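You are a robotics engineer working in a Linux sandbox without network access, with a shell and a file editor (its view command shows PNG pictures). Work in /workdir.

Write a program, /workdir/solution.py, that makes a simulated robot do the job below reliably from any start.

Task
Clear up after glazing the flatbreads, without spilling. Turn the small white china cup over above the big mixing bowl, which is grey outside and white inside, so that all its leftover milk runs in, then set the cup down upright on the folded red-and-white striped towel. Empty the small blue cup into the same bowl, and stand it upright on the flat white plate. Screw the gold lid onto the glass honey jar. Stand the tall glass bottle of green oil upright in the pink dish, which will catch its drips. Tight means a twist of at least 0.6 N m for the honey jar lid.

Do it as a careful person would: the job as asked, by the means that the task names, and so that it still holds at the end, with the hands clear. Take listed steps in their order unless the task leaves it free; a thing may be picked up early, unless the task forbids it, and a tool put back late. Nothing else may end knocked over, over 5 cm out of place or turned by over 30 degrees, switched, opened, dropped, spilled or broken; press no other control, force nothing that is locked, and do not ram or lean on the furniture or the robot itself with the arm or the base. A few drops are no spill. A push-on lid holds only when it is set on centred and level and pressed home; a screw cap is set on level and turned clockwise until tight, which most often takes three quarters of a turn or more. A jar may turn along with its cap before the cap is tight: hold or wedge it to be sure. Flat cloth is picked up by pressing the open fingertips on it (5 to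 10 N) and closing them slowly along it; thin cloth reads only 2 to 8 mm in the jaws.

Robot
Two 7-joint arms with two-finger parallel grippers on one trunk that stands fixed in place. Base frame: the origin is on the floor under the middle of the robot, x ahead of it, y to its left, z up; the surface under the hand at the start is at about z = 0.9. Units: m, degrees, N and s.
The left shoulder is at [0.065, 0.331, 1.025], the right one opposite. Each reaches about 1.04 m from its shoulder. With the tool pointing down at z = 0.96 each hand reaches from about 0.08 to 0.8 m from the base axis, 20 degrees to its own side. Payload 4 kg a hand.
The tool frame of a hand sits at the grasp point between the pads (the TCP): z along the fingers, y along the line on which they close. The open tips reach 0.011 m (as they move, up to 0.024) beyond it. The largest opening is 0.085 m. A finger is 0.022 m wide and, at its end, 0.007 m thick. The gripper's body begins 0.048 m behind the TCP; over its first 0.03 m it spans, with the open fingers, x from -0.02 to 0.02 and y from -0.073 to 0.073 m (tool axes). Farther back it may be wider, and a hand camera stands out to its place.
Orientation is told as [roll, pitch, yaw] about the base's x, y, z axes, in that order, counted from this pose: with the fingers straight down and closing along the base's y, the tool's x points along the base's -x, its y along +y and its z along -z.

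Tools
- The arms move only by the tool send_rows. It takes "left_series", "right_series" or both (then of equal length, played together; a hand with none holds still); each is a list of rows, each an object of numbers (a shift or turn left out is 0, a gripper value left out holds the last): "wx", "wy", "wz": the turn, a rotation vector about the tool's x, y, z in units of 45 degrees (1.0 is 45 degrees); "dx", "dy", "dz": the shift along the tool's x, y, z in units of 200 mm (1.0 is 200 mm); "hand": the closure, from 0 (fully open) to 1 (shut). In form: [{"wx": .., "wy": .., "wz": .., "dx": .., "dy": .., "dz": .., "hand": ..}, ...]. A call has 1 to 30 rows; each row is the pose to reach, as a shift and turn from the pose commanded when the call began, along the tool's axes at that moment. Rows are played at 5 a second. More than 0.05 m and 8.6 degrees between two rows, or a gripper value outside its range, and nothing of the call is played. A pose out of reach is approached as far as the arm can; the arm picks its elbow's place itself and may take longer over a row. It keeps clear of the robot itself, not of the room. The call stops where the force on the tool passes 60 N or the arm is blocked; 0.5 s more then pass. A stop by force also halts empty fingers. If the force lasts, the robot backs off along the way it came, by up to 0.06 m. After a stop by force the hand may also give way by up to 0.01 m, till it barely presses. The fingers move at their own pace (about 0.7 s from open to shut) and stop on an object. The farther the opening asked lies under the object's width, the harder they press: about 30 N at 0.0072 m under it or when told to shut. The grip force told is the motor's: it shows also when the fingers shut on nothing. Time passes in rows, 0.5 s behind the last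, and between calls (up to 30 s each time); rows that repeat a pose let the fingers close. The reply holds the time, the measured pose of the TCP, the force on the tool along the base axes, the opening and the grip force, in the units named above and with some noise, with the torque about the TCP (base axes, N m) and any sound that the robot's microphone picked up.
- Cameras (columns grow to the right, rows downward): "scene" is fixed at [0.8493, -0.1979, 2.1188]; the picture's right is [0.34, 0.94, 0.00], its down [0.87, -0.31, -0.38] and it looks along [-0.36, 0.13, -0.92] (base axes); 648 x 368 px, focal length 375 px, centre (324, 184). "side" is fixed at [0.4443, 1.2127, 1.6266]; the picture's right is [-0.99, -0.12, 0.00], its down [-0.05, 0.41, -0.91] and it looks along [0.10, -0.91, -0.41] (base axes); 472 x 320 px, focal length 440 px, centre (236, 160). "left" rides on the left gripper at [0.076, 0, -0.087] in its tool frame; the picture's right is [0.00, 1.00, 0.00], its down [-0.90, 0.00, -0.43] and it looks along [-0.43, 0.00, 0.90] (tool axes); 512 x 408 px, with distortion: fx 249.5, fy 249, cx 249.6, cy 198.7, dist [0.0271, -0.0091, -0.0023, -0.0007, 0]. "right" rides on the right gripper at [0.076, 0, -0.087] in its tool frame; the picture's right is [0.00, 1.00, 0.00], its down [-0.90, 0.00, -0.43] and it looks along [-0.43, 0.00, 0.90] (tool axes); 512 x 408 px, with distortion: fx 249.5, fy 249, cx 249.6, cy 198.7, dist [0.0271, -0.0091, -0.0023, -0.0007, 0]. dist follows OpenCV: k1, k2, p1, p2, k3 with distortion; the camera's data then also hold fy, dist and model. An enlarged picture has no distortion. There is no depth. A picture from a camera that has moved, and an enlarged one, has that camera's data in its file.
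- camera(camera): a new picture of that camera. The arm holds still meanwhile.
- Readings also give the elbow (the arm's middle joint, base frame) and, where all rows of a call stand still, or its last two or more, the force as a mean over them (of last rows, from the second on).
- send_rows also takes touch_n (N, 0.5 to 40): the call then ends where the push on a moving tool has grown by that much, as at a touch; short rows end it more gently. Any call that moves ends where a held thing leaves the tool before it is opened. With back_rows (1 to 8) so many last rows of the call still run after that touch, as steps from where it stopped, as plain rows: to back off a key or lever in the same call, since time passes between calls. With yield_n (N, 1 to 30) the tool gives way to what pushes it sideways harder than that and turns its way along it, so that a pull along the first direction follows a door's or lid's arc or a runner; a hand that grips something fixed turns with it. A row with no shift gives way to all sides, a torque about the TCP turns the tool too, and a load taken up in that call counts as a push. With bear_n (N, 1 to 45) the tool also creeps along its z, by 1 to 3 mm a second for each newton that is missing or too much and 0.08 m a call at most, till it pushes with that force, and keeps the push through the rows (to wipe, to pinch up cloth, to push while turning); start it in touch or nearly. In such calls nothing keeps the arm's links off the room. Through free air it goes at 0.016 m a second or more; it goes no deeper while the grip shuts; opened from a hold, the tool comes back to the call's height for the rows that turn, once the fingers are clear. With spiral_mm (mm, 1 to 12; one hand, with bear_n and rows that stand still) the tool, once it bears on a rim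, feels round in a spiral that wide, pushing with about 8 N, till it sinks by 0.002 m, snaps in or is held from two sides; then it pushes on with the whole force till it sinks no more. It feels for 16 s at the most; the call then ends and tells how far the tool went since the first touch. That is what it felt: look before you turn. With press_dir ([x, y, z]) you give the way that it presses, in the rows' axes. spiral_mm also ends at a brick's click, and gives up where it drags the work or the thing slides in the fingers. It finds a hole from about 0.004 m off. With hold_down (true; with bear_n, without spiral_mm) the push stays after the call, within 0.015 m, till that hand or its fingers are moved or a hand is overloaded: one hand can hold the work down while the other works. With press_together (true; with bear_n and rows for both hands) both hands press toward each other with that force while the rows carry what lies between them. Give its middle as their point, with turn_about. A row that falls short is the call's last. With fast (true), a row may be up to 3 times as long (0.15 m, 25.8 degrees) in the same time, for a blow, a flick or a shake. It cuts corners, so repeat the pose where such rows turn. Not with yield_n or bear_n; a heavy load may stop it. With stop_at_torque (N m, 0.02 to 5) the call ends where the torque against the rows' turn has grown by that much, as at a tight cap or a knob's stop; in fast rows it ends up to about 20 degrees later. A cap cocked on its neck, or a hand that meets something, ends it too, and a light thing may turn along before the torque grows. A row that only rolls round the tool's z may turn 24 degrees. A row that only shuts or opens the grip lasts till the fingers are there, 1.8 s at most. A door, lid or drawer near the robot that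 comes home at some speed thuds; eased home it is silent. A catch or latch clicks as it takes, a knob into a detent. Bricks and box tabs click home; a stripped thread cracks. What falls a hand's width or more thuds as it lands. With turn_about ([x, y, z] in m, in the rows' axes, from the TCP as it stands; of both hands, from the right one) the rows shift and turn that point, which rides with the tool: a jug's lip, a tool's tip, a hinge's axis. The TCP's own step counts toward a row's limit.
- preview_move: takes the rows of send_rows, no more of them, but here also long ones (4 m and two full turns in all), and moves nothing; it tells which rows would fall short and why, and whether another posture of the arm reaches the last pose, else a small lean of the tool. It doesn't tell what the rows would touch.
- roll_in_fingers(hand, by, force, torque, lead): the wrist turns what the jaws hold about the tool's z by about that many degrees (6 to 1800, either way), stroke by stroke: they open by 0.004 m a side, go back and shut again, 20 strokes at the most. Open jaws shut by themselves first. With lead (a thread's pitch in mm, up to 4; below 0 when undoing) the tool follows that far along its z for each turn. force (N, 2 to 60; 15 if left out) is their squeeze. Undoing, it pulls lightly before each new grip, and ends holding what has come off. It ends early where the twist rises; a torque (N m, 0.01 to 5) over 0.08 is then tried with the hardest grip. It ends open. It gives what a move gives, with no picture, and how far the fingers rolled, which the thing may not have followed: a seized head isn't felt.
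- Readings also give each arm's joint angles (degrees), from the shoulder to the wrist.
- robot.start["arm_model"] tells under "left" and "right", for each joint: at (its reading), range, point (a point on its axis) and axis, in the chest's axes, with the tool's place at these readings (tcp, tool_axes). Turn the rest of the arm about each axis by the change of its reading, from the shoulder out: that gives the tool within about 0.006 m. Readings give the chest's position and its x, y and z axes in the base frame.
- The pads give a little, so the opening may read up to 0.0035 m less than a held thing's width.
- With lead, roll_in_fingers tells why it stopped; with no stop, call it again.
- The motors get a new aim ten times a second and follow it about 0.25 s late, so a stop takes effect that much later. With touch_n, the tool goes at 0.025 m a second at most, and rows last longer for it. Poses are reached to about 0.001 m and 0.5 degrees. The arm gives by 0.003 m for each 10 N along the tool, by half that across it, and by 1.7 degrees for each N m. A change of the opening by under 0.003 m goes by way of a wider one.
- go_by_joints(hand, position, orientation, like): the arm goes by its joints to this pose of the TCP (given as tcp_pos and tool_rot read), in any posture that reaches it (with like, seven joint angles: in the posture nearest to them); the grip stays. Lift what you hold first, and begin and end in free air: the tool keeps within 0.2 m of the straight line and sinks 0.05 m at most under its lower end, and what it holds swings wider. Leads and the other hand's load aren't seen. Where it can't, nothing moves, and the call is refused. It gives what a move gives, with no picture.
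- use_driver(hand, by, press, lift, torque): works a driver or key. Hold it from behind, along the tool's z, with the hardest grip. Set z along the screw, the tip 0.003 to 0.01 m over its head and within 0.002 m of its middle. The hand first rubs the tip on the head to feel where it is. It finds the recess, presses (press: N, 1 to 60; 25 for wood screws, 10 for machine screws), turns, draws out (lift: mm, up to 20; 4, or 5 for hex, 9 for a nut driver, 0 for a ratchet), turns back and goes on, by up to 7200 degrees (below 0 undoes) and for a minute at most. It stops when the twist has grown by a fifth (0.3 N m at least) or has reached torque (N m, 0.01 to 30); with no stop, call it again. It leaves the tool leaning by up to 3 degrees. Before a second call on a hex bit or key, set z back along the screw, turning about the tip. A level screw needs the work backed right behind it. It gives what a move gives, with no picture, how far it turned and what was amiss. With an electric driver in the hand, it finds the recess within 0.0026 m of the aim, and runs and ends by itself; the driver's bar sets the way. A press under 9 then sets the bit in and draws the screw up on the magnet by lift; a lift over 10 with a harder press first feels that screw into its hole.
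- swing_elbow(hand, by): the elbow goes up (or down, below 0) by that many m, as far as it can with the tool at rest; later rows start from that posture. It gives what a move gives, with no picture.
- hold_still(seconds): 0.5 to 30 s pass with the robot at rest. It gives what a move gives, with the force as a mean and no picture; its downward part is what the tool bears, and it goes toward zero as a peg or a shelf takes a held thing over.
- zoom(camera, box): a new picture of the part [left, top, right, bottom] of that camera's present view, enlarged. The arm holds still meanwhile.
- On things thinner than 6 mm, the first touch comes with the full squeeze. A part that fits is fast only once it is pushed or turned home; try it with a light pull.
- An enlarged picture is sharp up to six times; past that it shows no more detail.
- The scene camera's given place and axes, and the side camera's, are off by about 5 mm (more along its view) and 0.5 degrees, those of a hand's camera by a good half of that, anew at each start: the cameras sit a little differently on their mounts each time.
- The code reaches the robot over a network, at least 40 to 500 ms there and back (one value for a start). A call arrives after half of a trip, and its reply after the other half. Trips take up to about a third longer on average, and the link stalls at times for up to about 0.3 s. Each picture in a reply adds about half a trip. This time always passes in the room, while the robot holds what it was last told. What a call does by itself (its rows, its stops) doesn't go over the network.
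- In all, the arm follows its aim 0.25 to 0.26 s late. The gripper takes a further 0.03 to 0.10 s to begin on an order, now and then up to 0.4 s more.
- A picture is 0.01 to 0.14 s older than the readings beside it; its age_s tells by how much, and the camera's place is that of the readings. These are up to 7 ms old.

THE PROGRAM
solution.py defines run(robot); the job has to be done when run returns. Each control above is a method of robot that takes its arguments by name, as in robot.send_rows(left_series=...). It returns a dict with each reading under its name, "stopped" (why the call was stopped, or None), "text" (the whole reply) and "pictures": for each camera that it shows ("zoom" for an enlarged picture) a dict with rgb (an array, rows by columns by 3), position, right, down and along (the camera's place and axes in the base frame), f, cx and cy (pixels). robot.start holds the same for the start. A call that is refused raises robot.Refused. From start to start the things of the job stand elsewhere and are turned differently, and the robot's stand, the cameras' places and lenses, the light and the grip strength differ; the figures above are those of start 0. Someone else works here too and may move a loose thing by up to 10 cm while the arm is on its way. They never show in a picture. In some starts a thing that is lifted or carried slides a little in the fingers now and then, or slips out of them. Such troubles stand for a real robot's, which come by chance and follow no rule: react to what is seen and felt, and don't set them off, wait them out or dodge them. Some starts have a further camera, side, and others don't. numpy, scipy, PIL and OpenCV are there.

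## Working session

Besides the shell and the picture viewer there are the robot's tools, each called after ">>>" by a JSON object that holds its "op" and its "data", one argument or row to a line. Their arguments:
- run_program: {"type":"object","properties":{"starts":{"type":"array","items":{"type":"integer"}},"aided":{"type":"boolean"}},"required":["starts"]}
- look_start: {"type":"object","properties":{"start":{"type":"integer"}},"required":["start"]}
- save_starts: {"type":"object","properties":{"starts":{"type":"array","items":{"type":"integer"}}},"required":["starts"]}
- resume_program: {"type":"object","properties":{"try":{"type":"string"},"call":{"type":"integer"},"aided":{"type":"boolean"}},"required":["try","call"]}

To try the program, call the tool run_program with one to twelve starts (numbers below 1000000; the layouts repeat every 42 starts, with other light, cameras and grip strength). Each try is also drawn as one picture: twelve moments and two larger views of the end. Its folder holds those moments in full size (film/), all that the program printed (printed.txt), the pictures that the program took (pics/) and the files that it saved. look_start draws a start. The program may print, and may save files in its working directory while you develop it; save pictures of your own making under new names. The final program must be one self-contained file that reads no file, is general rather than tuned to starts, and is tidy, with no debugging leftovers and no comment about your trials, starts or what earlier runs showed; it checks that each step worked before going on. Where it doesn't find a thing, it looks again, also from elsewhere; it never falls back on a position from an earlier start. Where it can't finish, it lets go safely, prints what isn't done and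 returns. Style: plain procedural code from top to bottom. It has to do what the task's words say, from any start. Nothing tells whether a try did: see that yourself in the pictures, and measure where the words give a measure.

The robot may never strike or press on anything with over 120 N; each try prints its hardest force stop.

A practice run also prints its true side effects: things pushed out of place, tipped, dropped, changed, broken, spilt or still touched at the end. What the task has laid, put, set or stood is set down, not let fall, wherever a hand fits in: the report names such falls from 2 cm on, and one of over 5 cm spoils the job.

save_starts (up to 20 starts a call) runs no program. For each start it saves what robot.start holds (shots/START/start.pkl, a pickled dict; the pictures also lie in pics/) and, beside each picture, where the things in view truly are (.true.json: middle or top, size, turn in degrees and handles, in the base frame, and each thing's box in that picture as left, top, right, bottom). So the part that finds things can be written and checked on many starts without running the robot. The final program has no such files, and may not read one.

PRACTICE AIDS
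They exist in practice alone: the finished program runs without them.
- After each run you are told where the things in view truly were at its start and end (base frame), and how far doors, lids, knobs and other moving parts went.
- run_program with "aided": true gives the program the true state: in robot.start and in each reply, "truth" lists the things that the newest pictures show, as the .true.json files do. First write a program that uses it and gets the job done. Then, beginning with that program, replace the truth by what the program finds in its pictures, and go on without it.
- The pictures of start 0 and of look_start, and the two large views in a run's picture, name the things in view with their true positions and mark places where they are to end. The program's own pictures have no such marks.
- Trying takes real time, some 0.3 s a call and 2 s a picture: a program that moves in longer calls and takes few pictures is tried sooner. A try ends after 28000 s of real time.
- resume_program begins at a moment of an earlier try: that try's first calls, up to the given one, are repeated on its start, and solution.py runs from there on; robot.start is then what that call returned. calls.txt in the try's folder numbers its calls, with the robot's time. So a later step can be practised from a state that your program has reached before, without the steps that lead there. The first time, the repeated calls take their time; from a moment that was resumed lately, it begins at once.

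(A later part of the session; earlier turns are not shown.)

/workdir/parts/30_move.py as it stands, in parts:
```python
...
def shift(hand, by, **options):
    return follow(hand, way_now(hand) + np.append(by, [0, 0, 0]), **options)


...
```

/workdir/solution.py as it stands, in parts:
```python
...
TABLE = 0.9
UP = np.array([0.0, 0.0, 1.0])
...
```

```bash
cd /workdir; cat parts/00* parts/10* parts/20*
```

```text
"""Clear up after glazing: empty two cups, close the honey jar, stand the oil bottle in its dish.

A "way" is (x, y, z, azimuth, lean, roll): the place of a work point that rides with the tool,
the direction in which the fingers lean away from straight down, how far they lean, and the
roll about them. With no roll the hand's camera is on the upper side.
"""
import cv2
import numpy as np
from scipy.optimize import least_squares
from scipy.spatial.transform import Rotation

HANDS = ("left", "right")
TABLE = 0.9
UP = np.array([0.0, 0.0, 1.0])
KEEP = np.nan
TOOL_DOWN = np.diag([-1.0, 1.0, -1.0])
FULL_OPENING = 0.085

# Outline of each thing as stacked upright cylinders: (radius, height).
SHAPES = {
    "white cup": [(0.045, 0.046)],
    "blue cup": [(0.045, 0.046)],
    "bowl": [(0.13, 0.125)],
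    "towel": [(0.105, 0.017)],
    "plate": [(0.1, 0.02)],
    "dish": [(0.074, 0.041)],
    "jar": [(0.035, 0.1)],
    "lid": [(0.03, 0.014)],
    "bottle": [(0.056, 0.23), (0.042, 0.3), (0.028, 0.4)],
}

state = {}    # the robot, its newest readings, its arm models and where each hand was sent
places = {}   # thing -> (x, y, z) of the middle of its foot


class Trouble(Exception):
    """A step did not come off."""


# ---------------------------------------------------------------- kinematics

def attitude(angles):
    """Tool axes for (azimuth, lean, roll); takes one triple or many."""
    angles = np.asarray(angles, float) * [1, -1, 1] + [0, 180, 180]
    return Rotation.from_euler("ZYZ", angles, degrees=True).as_matrix()


def tool_pose(way, point):
    """TCP and tool axes that put the work point, given in tool axes, on the way."""
    axes = attitude(way[..., 3:])
    return way[..., :3] - axes @ point, axes


def heading(azimuth):
    return np.array([np.cos(np.radians(azimuth)), np.sin(np.radians(azimuth)), 0.0])


def read_arm_models(start):
    chest, origin = np.array(start["chest axes"]).T, np.array(start["chest position"])
    state["arms"] = {}
    for hand, model in start["arm_model"].items():
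        axes = np.array(model["axis"]) @ chest.T
        axes /= np.linalg.norm(axes, axis=1, keepdims=True)
        state["arms"][hand] = {
            "at": np.radians(model["at"]),
            "range": np.radians(model["range"]),
            "points": np.array(model["point"]) @ chest.T + origin,
            "axes": axes,
            "skews": [np.cross(np.eye(3), axis) for axis in axes],
            "tcp": chest @ model["tcp"] + origin,
            "tool": Rotation.from_matrix(chest @ np.array(model["tool_axes"]).T).as_matrix(),
        }


def forward(hand, joints):
    """TCP, tool axes, joint points and joint axes for a batch of postures."""
    arm = state["arms"][hand]
    count = len(joints)
    turn, shift = np.broadcast_to(np.eye(3), (count, 3, 3)), np.zeros((count, 3))
    points, axes = np.empty((count, 7, 3)), np.empty((count, 7, 3))
    for j, skew in enumerate(arm["skews"]):
        points[:, j] = turn @ arm["points"][j] + shift
        axes[:, j] = turn @ arm["axes"][j]
        angle = (joints[:, j] - arm["at"][j])[:, None, None]
        turn = turn @ (np.eye(3) + np.sin(angle) * skew + (1 - np.cos(angle)) * (skew @ skew))
        shift = points[:, j] - turn @ arm["points"][j]
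    return turn @ arm["tcp"] + shift, turn @ arm["tool"], points, axes


def inverse(hand, joints, tcp, tool, rounds):
    """Least joint motion toward the poses, as the arm itself moves; also gives the last miss."""
    for _ in range(rounds):
        at, axes_now, points, axes = forward(hand, joints)
        twist = 0.5 * np.cross(axes_now, tool, axis=-2).sum(-1)
        miss = np.concatenate([tcp - at, 0.3 * twist], axis=1)
        columns = np.concatenate([np.cross(axes, at[:, None] - points), 0.3 * axes], axis=2)
        normal = columns.transpose(0, 2, 1) @ columns + 1e-4 * np.eye(6)
        step = (columns @ np.linalg.solve(normal, miss[..., None]))[..., 0]
        joints = joints + step / np.maximum(1, np.abs(step).max(1, keepdims=True) / 0.5)
    return joints, np.linalg.norm(miss, axis=1)


def postures(hand, tcp, tool, tries):
    """Several postures for each pose, and the index of the pose that each belongs to."""
    index = np.repeat(np.arange(len(tcp)), tries)
    low, high = [-70, -10, -80, 50, -110, -90, -150], [70, 60, 80, 130, 110, 100, 150]
    joints = np.radians(state["random"].uniform(low, high, (len(index), 7)))
    joints, miss = inverse(hand, joints, tcp[index], tool[index], 18)
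    return (joints[miss < 1e-3] + np.pi) % (2 * np.pi) - np.pi, index[miss < 1e-3]


# ---------------------------------------------------------------- planning

# Balls that cover the hand (tool axes: x, y, z, radius) and the arm (share of the link, radius).
HAND_BALLS = np.array([
    [0, 0, -0.075, 0.032], [0, 0, -0.115, 0.042], [-0.037, 0, -0.1, 0.02], [0.08, 0, -0.095, 0.02],
    [0.055, 0.025, -0.155, 0.025], [0.055, -0.025, -0.155, 0.025], [0, 0, -0.16, 0.043],
    [0, 0, -0.21, 0.043], [0, 0, -0.26, 0.052], [0, 0, -0.31, 0.064]])
FOREARM = np.array([[0.0, 0.072], [0.2, 0.06], [0.4, 0.05], [0.6, 0.05], [0.8, 0.055]])
UPPER_ARM = np.array([[0.2, 0.06], [0.4, 0.055], [0.6, 0.055], [0.8, 0.062]])
TRUNK = (-0.01, 0.0, 0.045, 2.0)


def bare_grasp(opening=FULL_OPENING):
    """What the planner knows of a hand: work point, opening, balls and weight of its load."""
    return {"point": np.zeros(3), "opening": opening, "load": np.zeros((0, 4)), "weight": 0.0}


def balls(frames, grasp):
    """Centres and radii of balls over the load, fingers, hand and arm, in this order."""
    tcp, tool, points, _ = frames
    half = grasp["opening"] / 2
    fingers = [[0, side * y, z, radius] for side in (1, -1) for y, z, radius in
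               ((half + 0.004, 0.005, 0.014), (half + 0.012, -0.027, 0.017), (0.03 + half / 2, -0.06, 0.02))]
    rigid = np.vstack([grasp["load"], fingers, HAND_BALLS])
    shoulder, elbow, wrist = points[:, None, 1], points[:, None, 3], points[:, None, 5]
    centres = np.concatenate([tcp[:, None] + rigid[:, :3] @ tool.transpose(0, 2, 1),
                              elbow + FOREARM[:, :1] * (wrist - elbow),
                              shoulder + UPPER_ARM[:, :1] * (elbow - shoulder)], axis=1)
    return centres, np.concatenate([rigid[:, 3], FOREARM[:, 1], UPPER_ARM[:, 1]])


def surroundings(hand, ignore=(), partner=False):
    """Upright cylinders (x, y, radius, top) and the other arm's balls that a hand must miss."""
    cylinders = [TRUNK] + [(*place[:2], radius, place[2] + height) for name, place in places.items()
                           if name not in ignore for radius, height in SHAPES[name]]
    other = other_hand(hand)
    cylinders.append((*state["arms"][other]["points"][0][:2], 0.06, 1.08))
    centres, radii = balls(forward(other, joints_now(other)[None]), bare_grasp())
    return np.array(cylinders), np.column_stack([centres[0], radii + (-0.03 if partner else 0.02)])


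def risk(hand, joints, grasp, around):
    """Cost of each posture: grows near things and joint limits, infinite where it is not safe."""
    arm = state["arms"][hand]
    frames = forward(hand, joints)
    centres, radii = balls(frames, grasp)
    x, y, z = centres.astype(np.float32).transpose(2, 0, 1)
    cylinders, others = around
    gap = np.full(x.shape, 1.0, np.float32)
    for cx, cy, radius, top in cylinders.tolist():
        aside, above = np.maximum(np.sqrt((x - cx) ** 2 + (y - cy) ** 2) - radius, 0), np.maximum(z - top, 0)
        gap = np.minimum(gap, np.sqrt(aside ** 2 + above ** 2))
    for cx, cy, cz, radius in others[others[:, 3] > 0.018].tolist():
        gap = np.minimum(gap, np.sqrt((x - cx) ** 2 + (y - cy) ** 2 + (z - cz) ** 2) - radius)
    gap = (gap - radii).min(1)
    tips, whole_hand = len(grasp["load"]) + 6, len(radii) - len(FOREARM) - len(UPPER_ARM)
    over_table = (z - radii)[:, tips:].min(1) - TABLE
    shoulder, elbow = frames[2][:, 1], frames[2][:, 3]
    for share in (-0.3, 0.0, 0.3, 0.6):
        own = shoulder + share * ((elbow - shoulder) if share > 0 else 0.42 * UP)
        apart = np.linalg.norm(centres[:, :whole_hand] - own[:, None], axis=2) - radii[:whole_hand]
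        gap = np.minimum(gap, apart.min(1) - 0.06)
    slack = np.degrees(np.minimum(joints - arm["range"][:, 0], arm["range"][:, 1] - joints)).min(1)
    pull = np.cross(frames[0][:, None] - frames[2][:, 4:6], grasp["weight"] * UP)
    wrist_load = np.abs((frames[3][:, 4:6] * pull).sum(2)).max(1)
    cost = (12 * np.maximum(1 - gap / 0.05, 0) ** 2 + 3 * np.maximum(1 - over_table / 0.03, 0) ** 2
            + 6 * np.maximum(1 - slack / 15, 0) ** 2 + 2 * np.maximum(wrist_load - 2.5, 0) ** 2)
    return np.where((gap > 0.004) & (over_table > 0.002) & (slack > 2), cost, np.inf)


def trace(hand, joints, start, goal, grasp, around):
    """Follow a straight leg from each posture; gives the end postures and the legs' costs."""
    change = goal - start
    steps = np.maximum(np.linalg.norm(change[:, :3], axis=1) / 0.04, np.linalg.norm(change[:, 3:], axis=1) / 10)
    steps = np.maximum(np.ceil(steps), 1).astype(int)
    joints, cost = joints.copy(), steps.astype(float)
    for k in range(1, steps.max() + 1):
        live = np.flatnonzero((steps >= k) & np.isfinite(cost))
        if not len(live):
            break
        way = start[live] + change[live] * (k / steps[live])[:, None]
        moved, miss = inverse(hand, joints[live], *tool_pose(way, grasp["point"]), 3)
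        stride = np.degrees(np.abs(moved - joints[live]).max(1))
        cost[live] += np.where(miss < 0.002, (stride / 14) ** 4, np.inf) + risk(hand, moved, grasp, around)
        joints[live] = moved
    return joints, cost


def resolve(way, step):
    """The way after a step: its azimuth is a turn from the last one, and KEEP leaves a value."""
    goal = np.where(np.isnan(step), way, step)
    goal[..., 3] = way[..., 3] + step[..., 3]
    return goal


def search(hand, stages, entries=None):
    """Beam search through stages of (alternative step lists, grasp, surroundings).

    It begins at the hand's present way, or at any posture for any of the entry ways. Gives
    plans, cheapest first: cost, first posture, first way, and the ways of each stage.
    """
    _, grasp, around = stages[0]
    if entries is None:
        joints, ways, cost = joints_now(hand)[None], way_now(hand, grasp["point"])[None], np.zeros(1)
    else:
        joints, index = postures(hand, *tool_pose(entries, grasp["point"]), max(20, 1000 // len(entries)))
        ways = entries[index]
        if not len(joints):
            return []
        cost = np.degrees(np.abs(joints - joints_now(hand)).max(1)) / 12 + 3 * risk(hand, joints, grasp, around)
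    first, history = joints, ways[:, None]
    for options, grasp, around in stages:
        options = np.array(options, float)
        order = np.argsort(cost)
        order = order[np.isfinite(cost[order])]
        if not len(order):
            return []
        kinds = np.column_stack([history[order, -1, 3] // 20, np.round(joints[order][:, [2, 4]] / 0.7)])
        order = order[np.sort(np.unique(kinds, axis=0, return_index=True)[1])][:max(12, 500 // len(options))]
        parent, steps = np.repeat(order, len(options)), np.tile(options, (len(order), 1, 1))
        first, history, joints, cost = first[parent], history[parent], joints[parent], cost[parent]
        for k in range(steps.shape[1]):
            goal = resolve(history[:, -1], steps[:, k])
            joints, extra = trace(hand, joints, history[:, -1], goal, grasp, around)
            history, cost = np.concatenate([history, goal[:, None]], axis=1), cost + extra
            alive = np.isfinite(cost)
            if not alive.any():
                return []
            first, history, joints, cost, steps = (a[alive] for a in (first, history, joints, cost, steps))
    cuts = np.cumsum([len(options[0]) for options, _, _ in stages])[:-1]
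    return [{"hand": hand, "cost": cost[i], "posture": first[i], "entry": history[i, 0],
             "legs": np.split(history[i, 1:], cuts)} for i in np.argsort(cost)[:8]]


def joint_route(hand, goal, grasp):
    """Postures that lead the arm clear of everything to the goal, or None."""
    start, around = joints_now(hand), surroundings(hand)
    share = state["random"].uniform(0.1, 0.9, (160, 1))
    vias = start + share * (goal - start) + state["random"].normal(0, [0.5, 0.3, 0.4, 0.4, 0.4, 0.4, 0.3], (160, 7))
    vias[80:] = park_posture(hand) + state["random"].normal(0, [0.8, 0.2, 0.3, 0.2, 0.5, 0.3, 0.5], (80, 7))
    vias[0] = (start + goal) / 2
    cost = np.where(np.arange(len(vias)) > 0, 8.0, 0.0)
    leaving = forward(hand, start[None])[0]
    for a, b in ((start, vias), (vias, goal)):
        span = np.degrees(np.abs(b - a).max(1))
        path = (a + np.linspace(0, 1, 20)[:, None, None] * (b - a)).reshape(-1, 7)
        tcp = forward(hand, path)[0]
        danger = risk(hand, path, grasp, around) + np.where(tcp[:, 2] < TABLE + 0.04, np.inf, 0)
        danger = np.where(np.linalg.norm(tcp - leaving, axis=1) < 0.02, np.minimum(danger, 30), danger)
        cost += (span / 10 + 0.1) * (1 + danger.reshape(20, -1).mean(0))
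    best = np.argmin(cost)
    if not np.isfinite(cost[best]):
        return None
    return [goal] if best == 0 else [vias[best], goal]


def park_posture(hand):
    """Folded, high and turned outward: clear of the table and of the scene camera's view."""
    return np.radians([-65, -15, 0, 72, 0, 105, 0])
```

```bash
cd /workdir; cat parts/30* dev/dbg.py dev/key.py dev/e4.py
```

```text
# ---------------------------------------------------------------- moving

def other_hand(hand):
    return HANDS[1 - HANDS.index(hand)]


def call(control, **arguments):
    """Use a control and keep its readings."""
    robot = state["robot"]
    try:
        reply = getattr(robot, control)(**arguments)
    except robot.Refused as refusal:
        raise Trouble(f"{control} was refused: {refusal}")
    if "time" in reply:
        state["now"] = reply
    return reply


def reading(hand, name):
    return np.array(state["now"][f"{hand}_{name}"])


def joints_now(hand):
    return np.radians(reading(hand, "joint angles"))


def measured_pose(hand):
    turn = Rotation.from_euler("xyz", reading(hand, "tool_rot"), degrees=True)
    return reading(hand, "tcp_pos"), turn.as_matrix() @ TOOL_DOWN


def way_now(hand, point=np.zeros(3)):
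    tcp, tool = state["sent"][hand]
    return np.concatenate([tcp + tool @ point, state["angles"][hand]])


def take_measured(hand):
    """After a stop the hand's aim is where it stands."""
    tcp, tool = state["sent"][hand] = measured_pose(hand)
    known = state["angles"][hand]

    def misfit(angles):
        turn = Rotation.from_matrix(attitude(angles).T @ tool).as_rotvec(degrees=True)
        return np.append(turn, 0.05 * (angles - known)[2])

    state["angles"][hand] = least_squares(misfit, known).x


def closure(opening):
    return float(np.clip(1 - opening / FULL_OPENING, 0, 1))


def follow(hand, ways, point=np.zeros(3), stride=0.045, swing=8.0, opening=None, **options):
    """Move through the ways in straight legs. True if a touch or a torque ended the move."""
    last, samples = way_now(hand, point), []
    for way in np.atleast_2d(np.array(ways, float)):
        tcp, tool = tool_pose(np.linspace(last, way, 21), point)
        length = np.linalg.norm(np.diff(tcp, axis=0), axis=1).max() * 20
        turn = np.degrees(Rotation.from_matrix(tool[1:] @ tool[:-1].transpose(0, 2, 1)).magnitude().max()) * 20
        samples += list(np.linspace(last, way, int(np.ceil(max(length / stride, turn / swing, 1))) + 1)[1:])
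        last = way
    for batch in np.array_split(np.array(samples), -(-len(samples) // 30)):
        origin, axes = state["sent"][hand]
        tcp, tool = tool_pose(batch, point)
        turns = Rotation.from_matrix(axes.T @ tool).as_rotvec(degrees=True)
        rows = [dict(zip(("dx", "dy", "dz", "wx", "wy", "wz"), values))
                for values in np.hstack([(tcp - origin) @ axes / 0.2, turns / 45]).tolist()]
        if opening is not None:
            rows[0]["hand"] = closure(opening)
        reply = call("send_rows", **{f"{hand}_series": rows}, **options)
        remarks = " ".join(f"{key}: {value}" for key, value in reply.items()
                           if key.startswith("stopped in") or "out of reach" in key)
        if remarks or reply["stopped"] or "bear_n" in options:
            at, axes = measured_pose(hand)
            nearest = np.argmin(np.linalg.norm(tcp - at, axis=1) + 0.1 * np.linalg.norm(tool - axes, axis=(1, 2)))
            state["angles"][hand] = batch[nearest, 3:]
            take_measured(hand)
        else:
            state["sent"][hand], state["angles"][hand] = (tcp[-1], tool[-1]), batch[-1, 3:]
        if remarks or reply["stopped"]:
            if "asked" in remarks:
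                return True
            raise Trouble(f"the {hand} hand fell short ({remarks or reply['stopped']})")
    return False


def shift(hand, by, **options):
    return follow(hand, way_now(hand) + np.append(by, [0, 0, 0]), **options)


def set_fingers(hand, opening):
    """Open or shut the fingers and give the opening that they reach."""
    call("send_rows", **{f"{hand}_series": [{"hand": closure(opening)}]})
    return float(reading(hand, "gripper_width"))


def go_to_posture(hand, goal):
    """Go by the joints, in halves where the tool would stray far from the straight line."""
    start = joints_now(hand)
    tcp, tool, _, _ = forward(hand, np.linspace(start, goal, 21))
    line = (tcp[-1] - tcp[0]) / (np.linalg.norm(tcp[-1] - tcp[0]) + 1e-9)
    along = np.clip((tcp - tcp[0]) @ line, 0, np.linalg.norm(tcp[-1] - tcp[0]))
    stray = np.linalg.norm(tcp - tcp[0] - along[:, None] * line, axis=1).max()
    if stray > 0.17 or tcp[:, 2].min() < min(tcp[0, 2], tcp[-1, 2]) - 0.035:
        go_to_posture(hand, (start + goal) / 2)
        return go_to_posture(hand, goal)
    turn = Rotation.from_matrix(tool[-1] @ TOOL_DOWN).as_euler("xyz", degrees=True)
    reply = call("go_by_joints", hand=hand, position=tcp[-1].tolist(), orientation=turn.tolist(),
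                 like=np.degrees(goal).tolist())
    state["sent"][hand] = tcp[-1], tool[-1]
    if reply["stopped"] or np.linalg.norm(reading(hand, "tcp_pos") - tcp[-1]) > 0.02:
        take_measured(hand)
        raise Trouble(f"the {hand} arm did not reach its posture ({reply['stopped']})")


def enter(plans):
    """Bring an empty hand to the entry of the best plan that it can get to; gives that plan."""
    for plan in sorted(plans, key=lambda plan: plan["cost"])[:10]:
        route = joint_route(plan["hand"], plan["posture"], bare_grasp())
        if route:
            for posture in route:
                go_to_posture(plan["hand"], posture)
            state["angles"][plan["hand"]] = plan["entry"][3:]
            return plan
    raise Trouble("no clear way to it")


def park(hand):
    if np.abs(joints_now(hand) - park_posture(hand)).max() > 0.3:
        route = joint_route(hand, park_posture(hand), bare_grasp())
        if route is None:
            raise Trouble(f"no clear way back for the {hand} arm")
        for posture in route:
            go_to_posture(hand, posture)


def draw_back():
    """Before anything is known of the table: hands up and toward their shoulders, then aside."""
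    for hand in HANDS:
        tcp = reading(hand, "tcp_pos")
        if tcp[2] < TABLE + 0.33:
            inward = (state["arms"][hand]["points"][1] - tcp) * [1, 1, 0]
            shift(hand, inward * (1 - 0.27 / np.linalg.norm(inward)) + (TABLE + 0.34 - tcp[2]) * UP)
        go_to_posture(hand, park_posture(hand))


def begin(robot):
    places.clear()
    state.update(robot=robot, now=robot.start, random=np.random.default_rng(0), sent={}, angles={})
    read_arm_models(robot.start)
    for hand in HANDS:
        state["angles"][hand] = np.array([180.0, 0.0, 0.0])
        take_measured(hand)


import time, pickle, json
T0=time.time(); LOG=[]
_call=call
def call(control,**a):
    r=_call(control,**a)
    if 'time' in r: LOG.append((control,a,{k:v for k,v in r.items() if k not in('pictures','text')}))
    return r
def show(h,tag=''):
    o=state['now']
    print(tag,h,'t',o['time'],'p',o[h+'_tcp_pos'],'r',o[h+'_tool_rot'],'F',o[h+'_contact_force'],'T',o[h+'_ft_torque'],'w',o[h+'_gripper_width'],'gf',o[h+'_grip_force'],'q',o[h+'_joint angles'],{k:v for k,v in o.items() if k not in state['robot'].start and 'joints allow' not in k and 'mean' not in k})
NAMES={'stoneware mixing bowl':'bowl','folded tea towel':'towel','side plate':'plate','deep dish':'dish','honey jar':'jar','honey jar lid':'lid','olive oil bottle':'bottle'}
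def true_things(o):
    out={}; cups=[t for t in o['truth'] if t['name']=='ramekin']
    for t in o['truth']:
        if t['name'] in NAMES: out[NAMES[t['name']]]=t
    if len(cups)==2: out['white cup'],out['blue cup']=cups
    return out
def load_truth(o):
    for k,t in true_things(o).items(): places[k]=np.array([*t['centre'][:2],max(TABLE,t['foot_top_z'][0])])
def seen(*names):
    o=call('camera',camera='scene'); T=true_things(o)
    for n in names:
        if n in T: t=T[n]; print('   true',n,t['centre'],t['yaw'],t['tilt'],t['foot_top_z'],'wall',round(time.time()-T0))
    return T
def still(h,s=1.0,tag='still'):
    call('hold_still',seconds=s); show(h,tag)
def zoom_on(cam,c,rad):
    p=state['robot'].start['pictures'][cam] if cam in('scene','side') else call('camera',camera=cam)['pictures'][cam]
    d=np.asarray(c)-p['position']; z=d@p['along']; u=np.array([p['cx']+p['f']*(d@p['right'])/z,p['cy']+p['f']*(d@p['down'])/z]); r=rad*p['f']/z
    h,w=p['rgb'].shape[:2]
    try: return call('zoom',camera=cam,box=[int(b) for b in (max(0,u[0]-r),max(0,u[1]-r),min(w,u[0]+r),min(h,u[1]+r))])
    except Exception as e: print('zoom refused',e)
KEY= {431.4: ('bottle', 'plain'), 432.0: ('bottle', 'side'), 316.4: ('bottle', 'lean'), 353.4: ('bottle', 'far'), 311.2: ('bottle', 'low'), 313.0: ('lid', 'free'), 295.8: ('lid', 'held'), 462.0: ('lid', 'spiral')}
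def torques(h,F=16.3):
    p,R,pts,axs=forward(h,joints_now(h)[None]); return np.einsum('njk,njk->nj',axs,np.cross(p[:,None]-pts,[0,0,-F]))[0].round(1)
def bottle(mode):
    b,d=places['bottle'],places['dish']
    z,lean,wt=dict(plain=(1.238,90,0),side=(1.238,90,16.3),lean=(1.238,65,0),far=(1.238,90,16.3),low=(1.15,80,0))[mode]
    h='left'; plans=[]
    g=bare_grasp(); held=dict(g,weight=wt,opening=0.03)
    for az in range(-80,81,20) if mode!='plain' else [0]:
        e=np.array([[*(b[:2]-0.11*heading(az)[:2]),z,az,lean,0]])
        ar=surroundings(h,('bottle',))
        plans+=search(h,[([[[*b[:2],z,0,KEEP,KEEP]]],g,ar),([[[KEEP,KEEP,z+0.085,0,KEEP,KEEP],[*d[:2],KEEP,t,KEEP,KEEP],[KEEP,KEEP,z+0.01,0,KEEP,KEEP]] for t in range(-90,91,15)],held,ar)],e)
    pl=enter(plans); print(pl); show(h,'pre'); call('camera',camera=h); zoom_on(h,[*b[:2],1.24],0.06)
    follow(h,pl['legs'][0],stride=0.025); set_fingers(h,0); show(h,'gripped')
    up,over,down=pl['legs'][1]
    follow(h,up,stride=0.012); show(h,'lifted'); print(torques(h)); still(h); still(h); seen('bottle')
    for k in range(1,5):
        try: follow(h,up+(over-up)*k/4,stride=0.012 if k<3 else 0.025,swing=3 if k<3 else 6)
        except Trouble as t: print(t)
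        show(h,'carry'); print(torques(h))
    still(h); seen('bottle'); call('camera',camera=h)
    follow(h,down+[0,0,0.03,0,0,0],stride=0.012); show(h,'low')
    shift(h,-0.05*UP,stride=0.005,touch_n=12); show(h,'touch'); still(h); seen('bottle')
    set_fingers(h,1); show(h,'open'); seen('bottle','dish')
def lid(mode):
    h,g='right','left'; j,l=places['jar'],places['lid']; G=bare_grasp()
    ar=surroundings(h,('lid','jar'))
    pl=enter(search(h,[([[[KEEP,KEEP,0.921,0,0,0]]],G,ar),([[[KEEP,KEEP,1.08,0,0,0],[*j[:2],KEEP,t,0,0],[KEEP,KEEP,1.0,0,0,0],[KEEP,KEEP,KEEP,-300,0,0]] for t in range(-60,181,20)],G,ar)],np.array([[*l[:2],1.0,a,0,0] for a in range(0,360,30)])))
    print(pl); az=pl['entry'][3]
    follow(h,[*(l[:2]-0.076*heading(az)[:2]),0.997,az,0,0],opening=0.078); zoom_on(h,[*l[:2],0.914],0.045)
    follow(h,[pl['entry'],*pl['legs'][0]],stride=0.03); still(h,0.5); set_fingers(h,0); show(h,'gripped')
    up,over,down,_=pl['legs'][1]; az=over[3]
    follow(h,[up,over+[*(-0.076*heading(az)),0,0,0]]); zoom_on(h,[*j[:2],0.996],0.045)
    if mode!='free':
        plans=[]
        for a in range(-130,-19,10):
            e=np.array([[*(j[:2]-0.09*heading(a)[:2]),1.0,a,80,0]])
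            plans+=search(g,[([[[KEEP,KEEP,0.962,0,KEEP,KEEP],[*(j[:2]-0.006*heading(a)[:2]),0.948,0,KEEP,KEEP]]],G,surroundings(g,('jar','lid'),True))],e)
        places.pop('lid'); p2=enter(plans); print(p2); show(g,'pre'); call('camera',camera=g)
        follow(g,p2['legs'][0],stride=0.02); show(g,'at'); set_fingers(g,0); show(g,'hold'); seen('jar'); zoom_on(h,[*j[:2],0.996],0.045)
    follow(h,[over,[*j[:2],1.025,az,0,0]],stride=0.03); still(h,1)
    T=seen('jar','lid'); call('camera',camera=h)
    e=np.array(T['jar']['centre'])-T['lid']['centre'] if 'jar' in T and 'lid' in T else np.zeros(3)
    if mode=='spiral': e[0]+=0.003
    shift(h,[e[0],e[1],-0.003]); still(h,0.5)
    if mode=='spiral': call('send_rows',right_series=[{}]*5,bear_n=10,spiral_mm=5); take_measured(h)
    else: shift(h,-0.022*UP,stride=0.003,touch_n=6)
    show(h,'touch'); seen('jar','lid'); call('camera',camera=g); zoom_on('side',j+[0,0,0.1],0.15)
    for k in range(5):
        call('send_rows',right_series=[{'wz':a/45} for a in (10,20,30,40,50,60)],bear_n=8,stop_at_torque=0.8); show(h,'turn'); seen('jar','lid')
        if abs(reading(h,'ft_torque')[2])>0.4 or state['now']['stopped']: break
    else:
        call('roll_in_fingers',hand=h,by=400,force=30,torque=0.9,lead=3); show(h,'rolled'); seen('jar','lid')
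    show(g,'holder'); call('camera',camera=g); still(h,1)
def run(robot):
    begin(robot); load_truth(robot.start)
    fn,mode=KEY[robot.start['pictures']['scene']['f']]; print(fn,mode)
    try:
        draw_back(); show('left'); show('right'); call('camera',camera='scene')
        globals()[fn](mode)
    finally: pickle.dump(LOG,open('log.pkl','wb'))
```

```bash
cd /workdir; python3 - <<'E'
s=open('parts/30_move.py').read()
s=s.replace("""            shift(hand, inward * (1 - 0.27 / np.linalg.norm(inward)) + (TABLE + 0.34 - tcp[2]) * UP)""","""            shift(hand, inward * (1 - 0.27 / np.linalg.norm(inward)) + (TABLE + 0.31 - tcp[2]) * UP)""")
open('parts/30_move.py','w').write(s)
E
cat parts/00* parts/10* parts/20* parts/30* dev/dbg.py dev/key.py dev/e4.py > solution.py; for s in 26 15; do python3 dev/fake.py solution.py $s 2>&1 | grep -i -E "short|error|Trouble" | head -3; done
```

```text
(no output)
```

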